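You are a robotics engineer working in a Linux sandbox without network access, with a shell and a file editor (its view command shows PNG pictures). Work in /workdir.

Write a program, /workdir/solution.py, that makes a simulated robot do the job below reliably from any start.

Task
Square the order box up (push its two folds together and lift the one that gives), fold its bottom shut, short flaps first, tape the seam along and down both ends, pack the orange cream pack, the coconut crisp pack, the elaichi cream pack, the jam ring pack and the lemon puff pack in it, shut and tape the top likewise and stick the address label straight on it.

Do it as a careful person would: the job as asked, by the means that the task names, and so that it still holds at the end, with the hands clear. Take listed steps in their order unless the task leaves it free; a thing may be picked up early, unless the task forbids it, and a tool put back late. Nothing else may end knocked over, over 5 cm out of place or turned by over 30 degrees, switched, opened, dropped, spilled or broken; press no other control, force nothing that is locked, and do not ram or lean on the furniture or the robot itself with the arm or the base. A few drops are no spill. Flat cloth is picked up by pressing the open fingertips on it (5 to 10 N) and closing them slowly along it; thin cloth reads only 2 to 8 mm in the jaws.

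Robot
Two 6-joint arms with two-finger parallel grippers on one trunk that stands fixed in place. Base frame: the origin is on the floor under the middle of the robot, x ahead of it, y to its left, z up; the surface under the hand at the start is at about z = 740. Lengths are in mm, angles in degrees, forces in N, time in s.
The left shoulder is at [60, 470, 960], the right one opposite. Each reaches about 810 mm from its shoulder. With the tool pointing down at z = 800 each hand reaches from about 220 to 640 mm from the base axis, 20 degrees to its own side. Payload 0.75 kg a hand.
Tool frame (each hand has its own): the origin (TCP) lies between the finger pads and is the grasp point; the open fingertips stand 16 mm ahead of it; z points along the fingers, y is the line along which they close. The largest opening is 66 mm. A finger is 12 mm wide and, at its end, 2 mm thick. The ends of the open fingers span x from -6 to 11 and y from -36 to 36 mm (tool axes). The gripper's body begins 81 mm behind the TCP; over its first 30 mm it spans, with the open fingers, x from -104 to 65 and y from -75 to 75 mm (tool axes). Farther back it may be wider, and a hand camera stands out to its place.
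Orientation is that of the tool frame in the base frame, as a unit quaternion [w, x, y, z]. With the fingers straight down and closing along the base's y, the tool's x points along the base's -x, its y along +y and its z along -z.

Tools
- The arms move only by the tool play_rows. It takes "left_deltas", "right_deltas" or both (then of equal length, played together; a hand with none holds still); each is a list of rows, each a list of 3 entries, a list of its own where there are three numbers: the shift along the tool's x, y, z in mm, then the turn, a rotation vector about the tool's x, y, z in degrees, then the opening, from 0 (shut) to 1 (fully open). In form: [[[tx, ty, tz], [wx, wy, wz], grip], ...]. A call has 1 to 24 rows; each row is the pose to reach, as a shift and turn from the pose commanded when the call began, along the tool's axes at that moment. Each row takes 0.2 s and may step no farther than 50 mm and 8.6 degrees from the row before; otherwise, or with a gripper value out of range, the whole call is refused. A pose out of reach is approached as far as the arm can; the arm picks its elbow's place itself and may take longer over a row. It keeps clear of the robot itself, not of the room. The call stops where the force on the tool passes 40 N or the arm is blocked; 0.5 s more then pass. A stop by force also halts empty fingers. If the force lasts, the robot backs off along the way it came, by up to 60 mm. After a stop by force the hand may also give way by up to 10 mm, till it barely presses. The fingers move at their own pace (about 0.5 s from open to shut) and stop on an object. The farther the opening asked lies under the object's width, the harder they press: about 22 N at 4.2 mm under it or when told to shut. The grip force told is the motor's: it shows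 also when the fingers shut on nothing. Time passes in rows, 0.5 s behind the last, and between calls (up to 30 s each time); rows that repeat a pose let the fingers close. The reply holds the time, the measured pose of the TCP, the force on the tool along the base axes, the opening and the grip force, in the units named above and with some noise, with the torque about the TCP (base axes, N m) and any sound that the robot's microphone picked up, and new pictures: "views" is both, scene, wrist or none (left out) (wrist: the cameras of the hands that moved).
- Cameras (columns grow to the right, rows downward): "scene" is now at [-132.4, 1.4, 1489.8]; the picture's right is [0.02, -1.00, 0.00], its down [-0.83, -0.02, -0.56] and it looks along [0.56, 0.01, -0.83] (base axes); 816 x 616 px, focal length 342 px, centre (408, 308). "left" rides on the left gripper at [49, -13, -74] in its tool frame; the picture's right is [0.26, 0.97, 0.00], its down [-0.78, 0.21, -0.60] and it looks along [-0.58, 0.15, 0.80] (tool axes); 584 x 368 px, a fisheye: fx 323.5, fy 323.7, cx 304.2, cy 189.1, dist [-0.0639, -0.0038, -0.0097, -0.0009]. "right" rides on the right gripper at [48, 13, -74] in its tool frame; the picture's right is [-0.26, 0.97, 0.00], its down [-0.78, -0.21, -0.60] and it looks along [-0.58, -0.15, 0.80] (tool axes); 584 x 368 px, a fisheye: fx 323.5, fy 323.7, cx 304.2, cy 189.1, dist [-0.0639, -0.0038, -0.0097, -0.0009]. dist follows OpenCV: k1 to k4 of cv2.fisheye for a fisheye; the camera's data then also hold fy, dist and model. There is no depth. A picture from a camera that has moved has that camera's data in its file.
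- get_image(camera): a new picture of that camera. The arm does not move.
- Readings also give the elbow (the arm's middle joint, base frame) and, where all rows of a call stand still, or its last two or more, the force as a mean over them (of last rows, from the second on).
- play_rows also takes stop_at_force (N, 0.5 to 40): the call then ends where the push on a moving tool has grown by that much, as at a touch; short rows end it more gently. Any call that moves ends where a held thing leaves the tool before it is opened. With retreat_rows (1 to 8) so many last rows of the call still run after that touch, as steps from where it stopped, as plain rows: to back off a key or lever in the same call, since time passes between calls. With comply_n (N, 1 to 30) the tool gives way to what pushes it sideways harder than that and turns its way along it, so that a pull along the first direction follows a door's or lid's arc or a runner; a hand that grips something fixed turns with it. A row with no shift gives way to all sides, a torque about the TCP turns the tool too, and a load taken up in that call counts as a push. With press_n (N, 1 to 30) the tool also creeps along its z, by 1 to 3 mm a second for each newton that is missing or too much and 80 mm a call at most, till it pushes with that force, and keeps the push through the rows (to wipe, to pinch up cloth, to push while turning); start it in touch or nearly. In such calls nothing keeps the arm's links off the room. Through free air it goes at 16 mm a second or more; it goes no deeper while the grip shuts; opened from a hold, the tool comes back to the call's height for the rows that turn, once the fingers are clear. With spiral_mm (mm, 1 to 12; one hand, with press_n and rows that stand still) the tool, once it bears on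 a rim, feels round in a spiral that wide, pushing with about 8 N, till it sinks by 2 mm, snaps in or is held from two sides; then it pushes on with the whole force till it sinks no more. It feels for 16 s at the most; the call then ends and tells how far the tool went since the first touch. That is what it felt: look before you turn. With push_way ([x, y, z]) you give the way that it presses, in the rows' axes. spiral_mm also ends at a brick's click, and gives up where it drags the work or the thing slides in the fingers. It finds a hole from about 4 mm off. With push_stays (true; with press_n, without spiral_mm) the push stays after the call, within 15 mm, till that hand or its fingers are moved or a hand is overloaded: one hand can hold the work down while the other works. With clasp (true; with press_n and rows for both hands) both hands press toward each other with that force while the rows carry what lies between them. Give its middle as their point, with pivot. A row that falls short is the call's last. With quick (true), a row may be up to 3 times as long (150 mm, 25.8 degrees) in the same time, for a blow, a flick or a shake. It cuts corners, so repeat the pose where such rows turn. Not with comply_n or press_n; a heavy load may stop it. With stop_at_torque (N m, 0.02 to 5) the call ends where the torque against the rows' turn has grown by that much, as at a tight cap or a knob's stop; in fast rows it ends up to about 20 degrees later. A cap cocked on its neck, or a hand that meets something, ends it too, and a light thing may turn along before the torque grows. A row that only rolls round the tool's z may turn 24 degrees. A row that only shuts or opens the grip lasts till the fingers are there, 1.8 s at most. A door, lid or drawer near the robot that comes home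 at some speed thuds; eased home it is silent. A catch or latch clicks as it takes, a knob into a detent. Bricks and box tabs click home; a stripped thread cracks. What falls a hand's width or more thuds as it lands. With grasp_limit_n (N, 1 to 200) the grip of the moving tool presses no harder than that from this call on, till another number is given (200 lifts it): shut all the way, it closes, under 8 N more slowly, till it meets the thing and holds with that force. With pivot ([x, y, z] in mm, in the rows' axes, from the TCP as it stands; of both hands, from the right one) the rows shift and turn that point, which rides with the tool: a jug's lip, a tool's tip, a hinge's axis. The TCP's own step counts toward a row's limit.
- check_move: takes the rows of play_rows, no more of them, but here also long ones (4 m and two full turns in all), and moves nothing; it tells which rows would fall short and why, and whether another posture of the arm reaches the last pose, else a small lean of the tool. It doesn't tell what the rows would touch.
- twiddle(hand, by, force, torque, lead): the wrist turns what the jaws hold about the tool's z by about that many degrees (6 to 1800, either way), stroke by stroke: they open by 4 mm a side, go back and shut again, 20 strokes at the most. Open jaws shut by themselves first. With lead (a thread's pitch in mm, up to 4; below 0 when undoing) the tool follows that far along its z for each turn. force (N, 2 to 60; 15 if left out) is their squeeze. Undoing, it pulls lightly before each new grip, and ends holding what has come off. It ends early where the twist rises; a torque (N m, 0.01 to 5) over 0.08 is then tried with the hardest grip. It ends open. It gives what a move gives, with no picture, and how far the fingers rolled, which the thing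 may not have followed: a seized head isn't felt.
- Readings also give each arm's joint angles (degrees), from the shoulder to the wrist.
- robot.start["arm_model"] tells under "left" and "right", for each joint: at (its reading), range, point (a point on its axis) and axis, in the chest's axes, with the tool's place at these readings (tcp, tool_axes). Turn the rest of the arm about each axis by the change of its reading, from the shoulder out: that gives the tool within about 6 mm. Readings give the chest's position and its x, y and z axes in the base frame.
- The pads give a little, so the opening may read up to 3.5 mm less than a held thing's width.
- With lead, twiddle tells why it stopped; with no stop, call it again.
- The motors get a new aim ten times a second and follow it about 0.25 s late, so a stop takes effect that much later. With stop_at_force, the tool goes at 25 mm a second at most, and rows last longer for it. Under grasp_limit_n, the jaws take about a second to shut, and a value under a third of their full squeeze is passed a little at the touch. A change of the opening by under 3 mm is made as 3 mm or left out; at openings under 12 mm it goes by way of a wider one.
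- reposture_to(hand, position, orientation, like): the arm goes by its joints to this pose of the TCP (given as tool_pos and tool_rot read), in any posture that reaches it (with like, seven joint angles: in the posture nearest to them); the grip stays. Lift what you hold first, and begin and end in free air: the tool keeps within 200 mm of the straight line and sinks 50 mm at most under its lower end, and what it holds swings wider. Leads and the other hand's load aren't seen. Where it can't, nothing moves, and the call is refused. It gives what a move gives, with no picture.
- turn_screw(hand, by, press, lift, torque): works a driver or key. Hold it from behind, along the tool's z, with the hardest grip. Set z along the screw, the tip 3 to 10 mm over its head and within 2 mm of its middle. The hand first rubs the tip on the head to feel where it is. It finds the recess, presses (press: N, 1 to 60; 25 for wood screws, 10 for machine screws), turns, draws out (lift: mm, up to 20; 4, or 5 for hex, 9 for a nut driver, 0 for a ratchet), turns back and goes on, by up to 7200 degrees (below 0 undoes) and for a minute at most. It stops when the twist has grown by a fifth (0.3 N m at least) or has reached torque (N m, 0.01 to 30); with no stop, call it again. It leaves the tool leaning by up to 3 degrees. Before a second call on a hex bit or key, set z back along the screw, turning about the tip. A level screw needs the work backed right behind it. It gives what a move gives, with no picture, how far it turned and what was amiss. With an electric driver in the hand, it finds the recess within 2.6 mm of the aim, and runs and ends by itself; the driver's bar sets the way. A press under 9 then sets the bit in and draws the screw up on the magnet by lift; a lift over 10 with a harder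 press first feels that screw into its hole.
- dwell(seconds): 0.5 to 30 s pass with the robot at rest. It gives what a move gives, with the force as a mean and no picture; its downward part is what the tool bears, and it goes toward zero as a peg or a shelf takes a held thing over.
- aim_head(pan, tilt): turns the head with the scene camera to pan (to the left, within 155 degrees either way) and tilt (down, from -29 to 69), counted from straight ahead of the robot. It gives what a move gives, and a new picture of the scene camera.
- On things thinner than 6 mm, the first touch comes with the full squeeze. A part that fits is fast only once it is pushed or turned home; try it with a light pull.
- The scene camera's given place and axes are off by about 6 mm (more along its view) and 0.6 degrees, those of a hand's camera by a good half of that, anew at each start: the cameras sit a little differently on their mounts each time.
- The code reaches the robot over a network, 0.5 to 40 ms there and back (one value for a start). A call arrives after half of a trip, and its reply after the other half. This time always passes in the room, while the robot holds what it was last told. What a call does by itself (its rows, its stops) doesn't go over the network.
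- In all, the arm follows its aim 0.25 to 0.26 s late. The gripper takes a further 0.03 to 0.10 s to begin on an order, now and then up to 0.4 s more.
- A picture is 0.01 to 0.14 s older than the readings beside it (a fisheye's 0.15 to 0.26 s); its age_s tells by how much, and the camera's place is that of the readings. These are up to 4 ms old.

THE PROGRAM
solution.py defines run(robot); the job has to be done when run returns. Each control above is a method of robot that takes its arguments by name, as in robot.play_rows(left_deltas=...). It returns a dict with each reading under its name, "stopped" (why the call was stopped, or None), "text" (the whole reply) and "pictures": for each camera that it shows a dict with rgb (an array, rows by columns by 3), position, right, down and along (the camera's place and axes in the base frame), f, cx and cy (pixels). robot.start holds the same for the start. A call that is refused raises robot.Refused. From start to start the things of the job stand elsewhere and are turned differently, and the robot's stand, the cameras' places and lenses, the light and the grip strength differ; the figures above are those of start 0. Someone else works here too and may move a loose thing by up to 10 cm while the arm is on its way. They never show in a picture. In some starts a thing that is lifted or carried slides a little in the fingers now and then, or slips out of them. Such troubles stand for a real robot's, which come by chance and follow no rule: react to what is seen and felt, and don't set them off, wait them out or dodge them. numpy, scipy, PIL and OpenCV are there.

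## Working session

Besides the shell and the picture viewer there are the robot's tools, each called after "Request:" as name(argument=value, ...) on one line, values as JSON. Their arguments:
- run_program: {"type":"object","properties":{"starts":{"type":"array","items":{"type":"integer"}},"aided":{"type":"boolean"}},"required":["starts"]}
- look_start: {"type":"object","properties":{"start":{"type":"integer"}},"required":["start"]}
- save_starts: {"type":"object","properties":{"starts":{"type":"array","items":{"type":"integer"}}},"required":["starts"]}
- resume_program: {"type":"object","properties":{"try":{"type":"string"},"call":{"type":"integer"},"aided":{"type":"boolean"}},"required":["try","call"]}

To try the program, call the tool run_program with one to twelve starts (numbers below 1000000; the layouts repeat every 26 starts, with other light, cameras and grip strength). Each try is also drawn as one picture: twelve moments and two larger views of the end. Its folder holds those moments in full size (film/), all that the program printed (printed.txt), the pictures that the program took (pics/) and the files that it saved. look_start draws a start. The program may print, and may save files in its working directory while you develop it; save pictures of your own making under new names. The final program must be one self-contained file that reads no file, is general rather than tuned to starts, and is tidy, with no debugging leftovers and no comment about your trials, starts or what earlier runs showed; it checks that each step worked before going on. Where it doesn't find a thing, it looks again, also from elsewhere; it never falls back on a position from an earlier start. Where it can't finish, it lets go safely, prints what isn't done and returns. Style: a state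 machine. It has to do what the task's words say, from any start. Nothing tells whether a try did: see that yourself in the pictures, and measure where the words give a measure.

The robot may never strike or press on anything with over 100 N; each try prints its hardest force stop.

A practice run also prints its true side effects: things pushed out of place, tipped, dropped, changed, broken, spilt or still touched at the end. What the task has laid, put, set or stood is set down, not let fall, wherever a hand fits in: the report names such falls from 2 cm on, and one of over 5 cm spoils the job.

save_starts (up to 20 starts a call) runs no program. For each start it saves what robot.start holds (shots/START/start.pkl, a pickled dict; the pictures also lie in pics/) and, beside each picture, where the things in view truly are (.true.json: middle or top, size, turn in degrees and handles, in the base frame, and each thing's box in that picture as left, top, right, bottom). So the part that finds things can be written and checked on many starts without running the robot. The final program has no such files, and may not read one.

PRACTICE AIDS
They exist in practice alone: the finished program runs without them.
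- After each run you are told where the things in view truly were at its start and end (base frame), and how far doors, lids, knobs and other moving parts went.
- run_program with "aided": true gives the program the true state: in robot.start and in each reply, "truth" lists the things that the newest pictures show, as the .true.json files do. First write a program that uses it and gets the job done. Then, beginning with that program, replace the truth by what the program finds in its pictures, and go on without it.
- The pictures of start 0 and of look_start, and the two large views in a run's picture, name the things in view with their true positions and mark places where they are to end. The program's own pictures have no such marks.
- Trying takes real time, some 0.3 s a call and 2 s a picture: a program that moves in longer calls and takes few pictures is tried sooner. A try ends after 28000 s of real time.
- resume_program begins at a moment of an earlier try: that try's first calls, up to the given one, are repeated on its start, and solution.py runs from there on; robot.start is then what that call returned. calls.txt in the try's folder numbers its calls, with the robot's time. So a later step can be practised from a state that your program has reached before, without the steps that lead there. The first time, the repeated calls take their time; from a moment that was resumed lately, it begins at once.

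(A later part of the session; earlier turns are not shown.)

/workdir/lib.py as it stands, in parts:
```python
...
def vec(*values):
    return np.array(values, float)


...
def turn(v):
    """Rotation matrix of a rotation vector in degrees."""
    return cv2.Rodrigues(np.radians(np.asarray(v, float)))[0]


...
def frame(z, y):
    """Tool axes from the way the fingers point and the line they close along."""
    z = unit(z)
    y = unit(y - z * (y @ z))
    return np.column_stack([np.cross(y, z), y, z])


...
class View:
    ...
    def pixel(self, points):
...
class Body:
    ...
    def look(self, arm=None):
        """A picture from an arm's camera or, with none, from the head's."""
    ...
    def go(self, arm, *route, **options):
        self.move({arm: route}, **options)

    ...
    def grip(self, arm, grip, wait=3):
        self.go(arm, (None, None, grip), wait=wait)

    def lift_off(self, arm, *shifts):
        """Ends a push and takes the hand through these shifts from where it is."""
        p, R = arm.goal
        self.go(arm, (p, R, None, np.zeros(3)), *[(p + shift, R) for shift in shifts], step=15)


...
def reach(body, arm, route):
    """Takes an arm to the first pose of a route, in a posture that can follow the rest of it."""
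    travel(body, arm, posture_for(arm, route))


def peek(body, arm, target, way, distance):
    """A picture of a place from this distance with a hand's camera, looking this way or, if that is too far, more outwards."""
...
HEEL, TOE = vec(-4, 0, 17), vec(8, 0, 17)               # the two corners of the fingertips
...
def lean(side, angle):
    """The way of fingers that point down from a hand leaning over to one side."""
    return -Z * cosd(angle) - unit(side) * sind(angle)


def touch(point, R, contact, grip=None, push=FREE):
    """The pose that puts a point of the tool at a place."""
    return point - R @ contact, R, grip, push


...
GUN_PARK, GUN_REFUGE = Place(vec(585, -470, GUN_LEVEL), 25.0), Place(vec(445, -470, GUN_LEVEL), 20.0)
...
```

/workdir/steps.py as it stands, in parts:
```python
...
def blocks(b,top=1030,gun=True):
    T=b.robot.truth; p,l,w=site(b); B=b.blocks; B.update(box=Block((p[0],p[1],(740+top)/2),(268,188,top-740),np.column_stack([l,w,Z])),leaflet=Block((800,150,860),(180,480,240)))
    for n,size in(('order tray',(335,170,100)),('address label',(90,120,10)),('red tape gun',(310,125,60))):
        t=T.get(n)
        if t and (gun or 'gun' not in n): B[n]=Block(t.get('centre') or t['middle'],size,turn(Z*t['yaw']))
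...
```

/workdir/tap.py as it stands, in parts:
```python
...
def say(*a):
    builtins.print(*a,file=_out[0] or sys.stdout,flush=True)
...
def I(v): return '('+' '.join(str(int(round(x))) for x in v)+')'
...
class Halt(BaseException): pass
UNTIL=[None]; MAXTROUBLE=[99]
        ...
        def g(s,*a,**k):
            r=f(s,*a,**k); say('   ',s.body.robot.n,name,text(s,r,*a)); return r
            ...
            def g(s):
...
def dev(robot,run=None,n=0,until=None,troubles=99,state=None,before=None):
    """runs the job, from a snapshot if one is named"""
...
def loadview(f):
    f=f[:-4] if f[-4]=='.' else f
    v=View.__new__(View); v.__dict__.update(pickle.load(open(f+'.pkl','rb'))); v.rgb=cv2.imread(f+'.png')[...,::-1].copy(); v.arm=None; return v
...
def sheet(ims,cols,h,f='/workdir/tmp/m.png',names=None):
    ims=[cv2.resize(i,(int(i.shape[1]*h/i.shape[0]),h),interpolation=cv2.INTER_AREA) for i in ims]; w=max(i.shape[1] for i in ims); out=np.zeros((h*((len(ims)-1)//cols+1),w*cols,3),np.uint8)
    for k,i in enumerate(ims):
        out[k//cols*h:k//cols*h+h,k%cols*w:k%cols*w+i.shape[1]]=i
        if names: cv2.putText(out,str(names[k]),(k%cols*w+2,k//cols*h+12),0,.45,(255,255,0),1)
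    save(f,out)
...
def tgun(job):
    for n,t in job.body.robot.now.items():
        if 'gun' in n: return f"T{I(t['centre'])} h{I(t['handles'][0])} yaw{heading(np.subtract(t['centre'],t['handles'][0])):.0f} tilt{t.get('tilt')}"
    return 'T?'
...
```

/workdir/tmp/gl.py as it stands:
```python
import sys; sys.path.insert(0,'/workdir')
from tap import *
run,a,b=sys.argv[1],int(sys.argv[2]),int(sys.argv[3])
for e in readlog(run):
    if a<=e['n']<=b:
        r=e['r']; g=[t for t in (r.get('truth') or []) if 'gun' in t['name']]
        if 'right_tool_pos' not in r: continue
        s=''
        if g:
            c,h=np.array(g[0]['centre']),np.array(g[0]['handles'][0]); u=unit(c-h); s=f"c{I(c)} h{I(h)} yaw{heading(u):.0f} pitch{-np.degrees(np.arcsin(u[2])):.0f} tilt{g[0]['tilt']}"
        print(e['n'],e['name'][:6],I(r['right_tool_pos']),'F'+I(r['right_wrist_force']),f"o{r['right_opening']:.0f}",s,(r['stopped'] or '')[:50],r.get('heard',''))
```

```bash
cd /workdir && for s in 6 8 9; do echo "--- $s"; sed -n '/cycle 0/,$p' runs/091_start$s/out.txt | grep -vE "^      |find_gun None|dropped|REFUSED" | cut -c1-170 | head -48; done
```

```text
--- 6
== cycle 0 109
    111 find_gun (582 -471 768) 23 T?
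  !! DROP 134 0.43 (576 -356 1019)
== cycle 1 136
    149 fallen gun (820 -462 768) h (892 -400 761) yaw-129 tilt177 T(819 -462 767) h(890 -399 761) yaw-138 tilt176
    pinch (136 -43 4) -1.0 -24.0 45.0 (-11 62 55 14 14 -85)
  !! 160 the tape gun is not in the jaws take_gun:1555/fetch_gun:1605/move_gun:1652
== cycle 2 167
    176 fallen gun (829 -442 768) h (895 -374 761) yaw-124 tilt177 T(827 -441 767) h(893 -372 761) yaw-134 tilt176
  !! 176 the tape gun is out of reach take_gun:1555/fetch_gun:1605/move_gun:1647/come_to_gun:1627
== cycle 3 181
    190 fallen gun (829 -442 768) h (895 -374 761) yaw-124 tilt177 T(827 -441 767) h(893 -372 761) yaw-134 tilt176
  !! 190 the tape gun is out of reach take_gun:1555/fetch_gun:1605/move_gun:1647/come_to_gun:1627
== cycle 4 195
    204 fallen gun (829 -442 768) h (895 -374 761) yaw-124 tilt177 T(827 -441 767) h(893 -372 761) yaw-134 tilt176
  !! 204 the tape gun is out of reach take_gun:1555/fetch_gun:1605/move_gun:1647/come_to_gun:1627
== cycle 5 209
    218 fallen gun (830 -442 768) h (897 -375 761) yaw-124 tilt177 T(827 -441 767) h(893 -372 761) yaw-134 tilt176
  !! 218 the tape gun is out of reach take_gun:1555/fetch_gun:1605/move_gun:1647/come_to_gun:1627
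== cycle 6 223
    232 fallen gun (829 -442 768) h (895 -374 761) yaw-124 tilt177 T(827 -441 767) h(893 -372 761) yaw-134 tilt176
  !! 232 the tape gun is out of reach take_gun:1555/fetch_gun:1605/move_gun:1647/come_to_gun:1627
== cycle 7 237
    246 fallen gun (829 -442 768) h (895 -374 761) yaw-124 tilt177 T(827 -441 767) h(893 -372 761) yaw-134 tilt176
  !! 246 the tape gun is out of reach take_gun:1555/fetch_gun:1605/move_gun:1647/come_to_gun:1627
== cycle 8 251
    260 fallen gun (829 -442 768) h (895 -374 761) yaw-124 tilt177 T(827 -441 767) h(893 -372 761) yaw-134 tilt176
  !! 260 the tape gun is out of reach take_gun:1555/fetch_gun:1605/move_gun:1647/come_to_gun:1627
END 265
--- 8
== cycle 0 114
    116 find_gun (585 -468 768) 23 T?
  !! DROP 139 0.48 (579 -344 1034)
== cycle 1 141
    153 fallen gun (728 -376 790) h (820 -363 773) yaw-171 tilt90 T(734 -379 789) h(826 -363 772) yaw-170 tilt90
    pinch (49 -32 55) -1.0 -24.0 0.0 (2 51 53 4 52 -9)
    172 find_gun (720 -303 768) 172 T?
    182 fallen gun (721 -303 769) h (815 -297 771) yaw173 tilt0 T(724 -305 769) h(819 -299 769) yaw-176 tilt0
    pinch (136 -43 4) -1.0 0.0 0.0 (23 60 45 0 75 30)
  !! 193 the right arm was stopped on its way take_gun:1555/fetch_gun:1605/move_gun:1655/drag_gun:1673/carry_pinched:1665/swing:333
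== cycle 2 199
    201 find_gun (748 -289 768) -170 T?
    211 fallen gun (749 -290 769) h (838 -258 771) yaw-171 tilt0 T(753 -291 769) h(843 -260 769) yaw-161 tilt0
    pinch (136 -43 4) -1.0 -12.0 0.0 (21 51 64 -3 54 14)
  !! 221 the tape gun is not in the jaws take_gun:1555/fetch_gun:1605/move_gun:1652
== cycle 3 228
    230 find_gun (795 -285 768) -168 T?
    238 fallen gun (795 -285 769) h (882 -248 771) yaw-168 tilt0 T(798 -286 769) h(885 -248 769) yaw-156 tilt0
    pinch (136 -43 4) -1.0 -24.0 -30.0 (9 54 66 43 44 -24)
  !! 246 the tape gun is not in the jaws take_gun:1555/fetch_gun:1605/move_gun:1652
== cycle 4 253
    255 find_gun (830 -276 768) -164 T?
    263 fallen gun (829 -276 769) h (913 -231 771) yaw-163 tilt0 T(833 -277 769) h(918 -233 769) yaw-153 tilt0
    pinch (136 -43 4) -1.0 -36.0 -15.0 (12 54 66 34 28 -26)
  !! 271 the tape gun is not in the jaws take_gun:1555/fetch_gun:1605/move_gun:1652
== cycle 5 278
    280 find_gun (853 -249 768) -152 T?
    288 fallen gun (795 -262 769) h (705 -231 771) yaw-30 tilt0 T(855 -251 769) h(928 -189 769) yaw-140 tilt0
  !! 288 the tape gun is out of reach take_gun:1555/fetch_gun:1605/move_gun:1647/come_to_gun:1627
== cycle 6 294
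    296 find_gun (853 -249 768) -152 T?
    304 fallen gun (793 -264 769) h (702 -238 771) yaw-26 tilt0 T(855 -251 769) h(928 -189 769) yaw-140 tilt0
  !! 304 the tape gun is out of reach take_gun:1555/fetch_gun:1605/move_gun:1647/come_to_gun:1627
== cycle 7 310
    312 find_gun (853 -249 768) -152 T?
    320 fallen gun (793 -266 769) h (701 -244 771) yaw-24 tilt0 T(855 -251 769) h(928 -189 769) yaw-140 tilt0
  !! 320 the tape gun is out of reach take_gun:1555/fetch_gun:1605/move_gun:1647/come_to_gun:1627
== cycle 8 326
    328 find_gun (853 -249 768) -152 T?
    336 fallen gun (852 -249 769) h (924 -188 771) yaw-151 tilt2 T(855 -251 769) h(928 -189 769) yaw-140 tilt0
    pinch (136 -43 4) -1.0 -36.0 0.0 (13 59 55 17 33 -28)
  !! 344 the tape gun is not in the jaws take_gun:1555/fetch_gun:1605/move_gun:1652
END 351
--- 9
== cycle 0 111
    113 find_gun (583 -470 768) 23 T?
  !! DROP 136 0.97 (585 -257 1173)
== cycle 1 138
    151 fallen gun (749 -511 768) h (842 -523 761) yaw-176 tilt177 T(748 -510 767) h(842 -520 761) yaw174 tilt176
    pinch (136 -43 4) -1.0 0.0 0.0 (-9 56 53 0 71 -13)
  !! 160 the tape gun is not in the jaws take_gun:1555/fetch_gun:1605/move_gun:1652
== cycle 2 166
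    176 fallen gun (788 -540 768) h (875 -576 761) yaw168 tilt177 T(787 -540 767) h(875 -575 761) yaw158 tilt176
    pinch (136 -43 4) -1.0 -12.0 0.0 (-8 53 60 -1 55 5)
    208 fallen gun (451 -538 768) h (528 -592 761) yaw156 tilt177 T(451 -539 767) h(528 -594 761) yaw144 tilt176
    pinch (-125 -18 2) -1.0 -12.0 0.0 (-14 40 88 -3 40 12)
    243 find_gun (450 -465 768) 21 T(444 -467 769) h(362 -516 769) yaw31 tilt0
  !! DROP 272 0.86 (588 -273 1141)
== cycle 3 274
    313 fallen gun (589 -240 811) h (660 -277 861) yaw143 tilt40 T(589 -242 810) h(662 -284 855) yaw150 tilt38
    pinch (-125 -18 2) -1.0 -48.0 0.0 (28 54 50 -50 62 84)
    340 find_gun (456 -490 768) -159 T(453 -484 769) h(535 -436 769) yaw-150 tilt0
  !! DROP 366 0.68 (588 -304 1089)
== cycle 4 368
    373 find_gun (717 -294 768) -174 T?
    383 fallen gun (717 -295 769) h (808 -271 771) yaw-176 tilt0 T(716 -294 769) h(809 -271 769) yaw-166 tilt0
    pinch (136 -43 4) -1.0 0.0 0.0 (22 54 56 0 70 18)
  !! 395 the right arm was stopped on its way take_gun:1555/fetch_gun:1605/move_gun:1655/drag_gun:1673/carry_pinched:1665/swing:333
== cycle 5 401
    403 find_gun (686 -317 768) -159 T?
    412 fallen gun (686 -318 769) h (768 -269 771) yaw-160 tilt0 T(685 -316 769) h(768 -269 769) yaw-150 tilt0
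    pinch (136 -43 4) -1.0 0.0 0.0 (17 44 77 0 59 -3)
  !! 424 the right arm was stopped on its way take_gun:1555/fetch_gun:1605/move_gun:1655/drag_gun:1673/carry_pinched:1665/swing:333
== cycle 6 429
    431 find_gun (660 -348 768) -150 T?
    439 fallen gun (660 -349 769) h (736 -292 771) yaw-154 tilt0 T(659 -347 769) h(735 -290 769) yaw-143 tilt0
    pinch (-65 -18 2) -1.0 -36.0 0.0 (12 57 59 18 30 -27)
    464 find_gun (452 -491 768) -160 T(449 -485 769) h(531 -437 769) yaw-150 tilt0
  !! 476 the right arm has no posture for [ 498. -453.  756.] take_gun:1572/grip:394/go:388/move:364/plan:273
== cycle 7 478
    480 find_gun (451 -490 768) -159 T(449 -485 769) h(531 -437 769) yaw-150 tilt0
  !! 480 the right arm has no posture for [ 498. -453.  756.] take_gun:1560/grip:394/go:388/move:364/plan:273
== cycle 8 482
    484 find_gun (451 -490 768) -160 T(449 -485 769) h(531 -437 769) yaw-150 tilt0
  !! 486 the right arm has no posture for [ 498. -453.  756.] take_gun:1555/fetch_gun:1598/grip:394/go:388/move:364/plan:273
END 492
```

```bash
cd /workdir && python tmp/gl.py 091_start9 154 161 | cut -c1-110; echo; python tmp/gl.py 091_start8 187 194| cut -c1-110; echo; python tmp/gl.py 091_start8 241 247| cut -c1-110; echo;  python tmp/gl.py 091_start9 388 396| cut -c1-110; cat > tmp/d2.py <<'E'
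import sys; sys.path.insert(0,'/workdir')
from tap import *
ims=[]
for f in ('091_start9/p/151_right','091_start9/p/383_right','091_start9/p/412_right','090_start6/p/148_right'):
    v=loadview('runs/'+f); g=[t for n,t in v.truth.items() if 'gun' in n][0]; c=np.array(g['centre']); u=v.pixel(c+turn(Z*g['yaw'])@vec(110,0,0)).astype(int)
    ims.append(cv2.resize(v.rgb[max(u[1]-75,0):u[1]+75,max(u[0]-85,0):u[0]+85],None,fx=3,fy=3,interpolation=cv2.INTER_CUBIC))
sheet(ims,4,400)
E
python tmp/d2.py
```

```text
154 repost (616 -563 858) F(-5 0 0) o60 c(748 -510 767) h(842 -520 761) yaw174 pitch-4 tilt176  
155 repost (615 -563 837) F(0 0 0) o60 c(748 -510 767) h(842 -520 761) yaw174 pitch-4 tilt176  
156 repost (615 -563 819) F(1 1 1) o60 c(748 -510 767) h(842 -520 761) yaw174 pitch-4 tilt176  
157 repost (615 -563 800) F(-1 0 2) o60 c(748 -510 767) h(842 -520 761) yaw174 pitch-4 tilt176  
158 repost (615 -563 780) F(0 0 1) o60 c(748 -510 767) h(842 -520 761) yaw174 pitch-4 tilt176  
159 play_r (614 -564 777) F(-2 0 0) o0 c(787 -540 767) h(875 -575 761) yaw158 pitch-4 tilt176  
160 play_r (613 -564 777) F(-1 0 0) o60 c(787 -540 767) h(875 -575 761) yaw158 pitch-4 tilt176  
161 play_r (613 -564 777) F(-1 0 1) o60 c(787 -540 767) h(875 -575 761) yaw158 pitch-4 tilt176  

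187 repost (593 -249 838) F(1 0 1) o61 c(724 -305 769) h(819 -299 769) yaw-176 pitch-0 tilt0  
188 repost (592 -248 820) F(1 1 1) o61 c(724 -305 769) h(819 -299 769) yaw-176 pitch-0 tilt0  
189 repost (593 -248 802) F(2 -1 1) o61 c(724 -305 769) h(819 -299 769) yaw-176 pitch-0 tilt0  
190 repost (592 -248 782) F(0 0 1) o61 c(724 -305 769) h(819 -299 769) yaw-176 pitch-0 tilt0  
191 play_r (594 -252 782) F(-5 -3 5) o29 c(738 -290 771) h(830 -266 769) yaw-165 pitch-1 tilt4  
192 repost (593 -256 791) F(2 -1 -4) o27 c(741 -288 773) h(832 -260 767) yaw-163 pitch-4 tilt4  
193 repost (579 -264 800) F(-2 -1 1) o0 c(753 -291 769) h(843 -260 769) yaw-161 pitch-0 tilt0 stopped (right h
194 play_r (579 -262 800) F(-3 -1 0) o0 c(753 -291 769) h(843 -260 769) yaw-161 pitch-0 tilt0  

241 repost (630 -304 828) F(-4 -1 0) o60 c(798 -286 769) h(885 -248 769) yaw-156 pitch-0 tilt0  
242 repost (636 -294 814) F(-5 0 2) o60 c(798 -286 769) h(885 -248 769) yaw-156 pitch-0 tilt0  
243 repost (641 -284 798) F(-5 -1 1) o60 c(798 -286 769) h(885 -248 769) yaw-156 pitch-0 tilt0  
244 repost (646 -275 783) F(-3 0 1) o60 c(798 -286 769) h(885 -248 769) yaw-156 pitch-0 tilt0  
245 play_r (648 -273 783) F(-5 0 1) o0 c(833 -277 769) h(918 -233 769) yaw-153 pitch-0 tilt0  
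246 play_r (648 -273 783) F(-1 0 0) o61 c(833 -277 769) h(918 -233 769) yaw-153 pitch-0 tilt0  
247 play_r (648 -273 783) F(-1 0 1) o61 c(833 -277 769) h(918 -233 769) yaw-153 pitch-0 tilt0  

388 repost (579 -263 839) F(1 0 1) o61 c(716 -294 769) h(809 -271 769) yaw-166 pitch-0 tilt0  
389 repost (578 -264 820) F(1 0 1) o61 c(716 -294 769) h(809 -271 769) yaw-166 pitch-0 tilt0  
390 repost (578 -263 802) F(0 1 1) o61 c(716 -294 769) h(809 -271 769) yaw-166 pitch-0 tilt0  
391 repost (578 -263 783) F(1 0 2) o61 c(716 -294 769) h(809 -271 769) yaw-166 pitch-0 tilt0  
392 play_r (578 -263 781) F(0 0 5) o37 c(717 -292 769) h(808 -266 769) yaw-164 pitch-0 tilt0  
393 repost (580 -272 790) F(0 -1 -6) o36 c(718 -291 772) h(807 -258 766) yaw-160 pitch-4 tilt3  
394 repost (547 -304 794) F(5 0 -3) o34 c(688 -307 772) h(773 -265 765) yaw-154 pitch-4 tilt4  
395 repost (519 -321 798) F(-3 0 1) o0 c(685 -315 769) h(768 -269 769) yaw-151 pitch-0 tilt0 stopped (right ha
396 play_r (519 -321 798) F(-3 -1 1) o0 c(685 -315 769) h(768 -269 769) yaw-151 pitch-0 tilt0  
```

View /workdir/tmp/m.png

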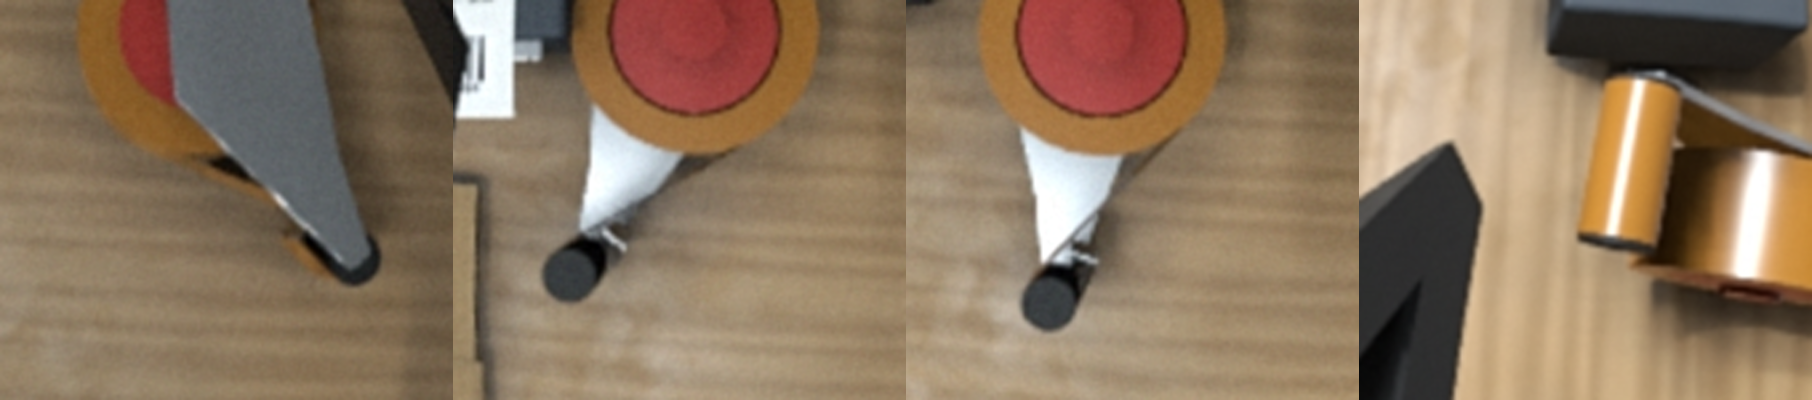

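```bash
cd /workdir && cat > solution.py <<'E'
import sys; sys.path.insert(0,"/workdir")
from tap import *
import tap
def run(robot):
    job=dev(robot,until='square_up'); UNTIL[0]=None; body=job.body; arm=job.right
    def truth():
        g=[t for n,t in body.robot.now.items() if 'gun' in n][0]; return np.array(g['centre']),turn(Z*g['yaw'])
    body.blocks.pop('gun'); body.grip(arm,0.3)
    peek(body,arm,GUN_PARK.p,-Z,300)
    for name,spot,ln,side,F,contact in (('top12',(34,7,28),12,1,10,HEEL),('top25',(34,7,28),25,1,10,HEEL),('top40',(34,7,28),40,1,10,HEEL),('toe12',(34,7,28),12,-1,10,TOE),('toe35',(34,7,28),35,-1,10,TOE),('top12b',(34,7,28),12,1,5,HEEL),('rim40',(92,20,12),40,1,3,HEEL)):
        try:
            c,A=truth(); pt=c+A@spot; R=frame(lean(-X,ln),Y*side)
            pose=lambda d,f=0,up=0:touch(pt-X*d+Z*up,R,contact,0.3,-Z*f-X*(min(f,5) if d else 0))
            reach(body,arm,[pose(0,0,60),pose(0),pose(30)]); body.look(arm)
            body.go(arm,pose(0,0,12),pose(0),pose(0,F),step=10,wait=1); c0=truth()[0]; p0=arm.pose[0]; f0=arm.felt
            body.go(arm,pose(1,F),pose(30,F),step=6,wait=2)
            say(name,'x-axis',I(R[:,0]*10),'hand',I(arm.pose[0]-p0),'gun',I(truth()[0]-c0),'felt',I(f0),I(arm.felt),tgun(job))
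            body.lift_off(arm,Z*50)
        except Trouble as e: say(name,e)
E
```

```text
(no output)
```

Request:
run_program(starts=[6], aided=true)

```text
start 6: the program ran to its end; ended at 148 s after 135 calls; force stops 0; side effects: none; picture: runs/092_start6/film.png
truly, at the start (base frame, mm): order box middle [422.0, 193.0, 742.0], turned -88.0 degrees; orange cream pack middle [325.0, 427.0, 766.0], turned -84.0 degrees; order box inside top [375.0, 192.0, 833.0], turned -88.0 degrees; coconut crisp pack middle [388.0, 439.0, 766.0], turned -87.0 degrees; elaichi cream pack middle [452.0, 438.0, 766.0], turned -83.0 degrees; jam ring pack middle [515.0, 450.0, 766.0], turned -86.0 degrees; lemon puff pack middle [580.0, 450.0, 766.0], turned -84.0 degrees; address label middle [637.0, -140.0, 815.0], turned -90.0 degrees; order box back bottom flap middle [328.0, 10.0, 752.0], turned to 0.0 degrees (shut 90.0, open 0.0); order box back wall middle [427.0, 13.0, 752.0], turned to 178.0 degrees (shut 90.0, open 0.0); order box front bottom flap middle [323.0, 190.0, 742.0], turned to 0.0 degrees (shut 90.0, open 0.0); order box left bottom flap middle [326.0, 231.0, 749.0], turned to 0.0 degrees (shut 90.0, open 0.0); order box left wall middle [421.0, 233.0, 749.0], turned to 2.0 degrees (shut 90.0, open 0.0); order box back top flap middle [526.0, 16.0, 752.0], turned to 0.0 degrees (shut 90.0, open 0.0); order tray middle [452.0, 441.0, 746.0], turned -85.0 degrees; order box left top flap middle [516.0, 236.0, 749.0], turned to 0.0 degrees (shut 90.0, open 0.0)
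truly, at the end (base frame, mm): order box middle [422.0, 193.0, 742.0], turned -88.0 degrees; orange cream pack middle [325.0, 427.0, 766.0], turned -84.0 degrees; order box inside top [375.0, 192.0, 833.0], turned -88.0 degrees; coconut crisp pack middle [388.0, 439.0, 766.0], turned -87.0 degrees; elaichi cream pack middle [452.0, 438.0, 766.0], turned -83.0 degrees; jam ring pack middle [515.0, 450.0, 766.0], turned -86.0 degrees; lemon puff pack middle [580.0, 450.0, 766.0], turned -84.0 degrees; address label middle [637.0, -140.0, 815.0], turned -90.0 degrees; red tape gun middle [503.0, -473.0, 769.0], turned 30.0 degrees; label feeder middle [663.0, -140.0, 777.0], turned -90.0 degrees; order tray middle [452.0, 441.0, 746.0], turned -85.0 degrees
truly, parts that move: order box back bottom flap turns from 90 (shut) to 0 (open) degrees: 0 at the start, 0 to 0 on the way, 0 at the end; order box back wall turns from 90 (shut) to 0 (open) degrees: 178 at the start, 178 to 178 on the way, 178 at the end; order box front bottom flap turns from 90 (shut) to 0 (open) degrees: 0 at the start, 0 to 0 on the way, 0 at the end; order box left bottom flap turns from 90 (shut) to 0 (open) degrees: 0 at the start, 0 to 0 on the way, 0 at the end; order box left wall turns from 90 (shut) to 0 (open) degrees: 2 at the start, 2 to 2 on the way, 2 at the end; order box back top flap turns from 90 (shut) to 0 (open) degrees: 0 at the start, 0 to 0 on the way, 0 at the end; order box left top flap turns from 90 (shut) to 0 (open) degrees: 0 at the start, 0 to 0 on the way, 0 at the end; order box front top flap turns from 90 (shut) to 0 (open) degrees: 0 at the start, 0 to 0 on the way, 0 at the end
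```

```bash
cd /workdir && tail -9 runs/092_start6/out.txt
```

```text
HALT 109
END 111 t=113 real=66
top12 x-axis (-10 0 -2) hand (-35 1 -3) gun (-24 0 0) felt (-1 0 -9) (1 0 -11) T(554 -472 769) h(477 -528 769) yaw36 tilt0
top25 x-axis (-9 0 -4) hand (-33 0 -1) gun (-29 -1 0) felt (2 0 -12) (2 1 -15) T(525 -473 769) h(449 -529 769) yaw36 tilt0
top40 the right arm has no posture for [ 538. -452.  867.]
toe12 the right arm has no posture for [ 541. -452.  872.]
toe35 the right arm has no posture for [ 536. -452.  866.]
top12b x-axis (-10 0 -2) hand (-35 -1 -2) gun (-22 0 0) felt (-1 0 -4) (0 1 -5) T(503 -473 769) h(431 -535 769) yaw41 tilt0
rim40 the right arm has no posture for [ 559. -410.  851.]
```

```bash
cd /workdir && wc -l src/*.py && ls runs | tail -20
```

```text
   163 src/a_geom.py
   236 src/b_arms.py
   138 src/c_calib.py
   148 src/d_paths.py
   194 src/e_box.py
   244 src/f_things.py
   175 src/g_poses.py
   972 src/h_job.py
  2270 total
086_start6
087_start0
087_start2
087_start5
087_start6
087_start8
087_start9
088_start8
089_start1
089_start6
089_start8
089_start9
090_start1
090_start6
090_start8
090_start9
091_start6
091_start8
091_start9
092_start6
```

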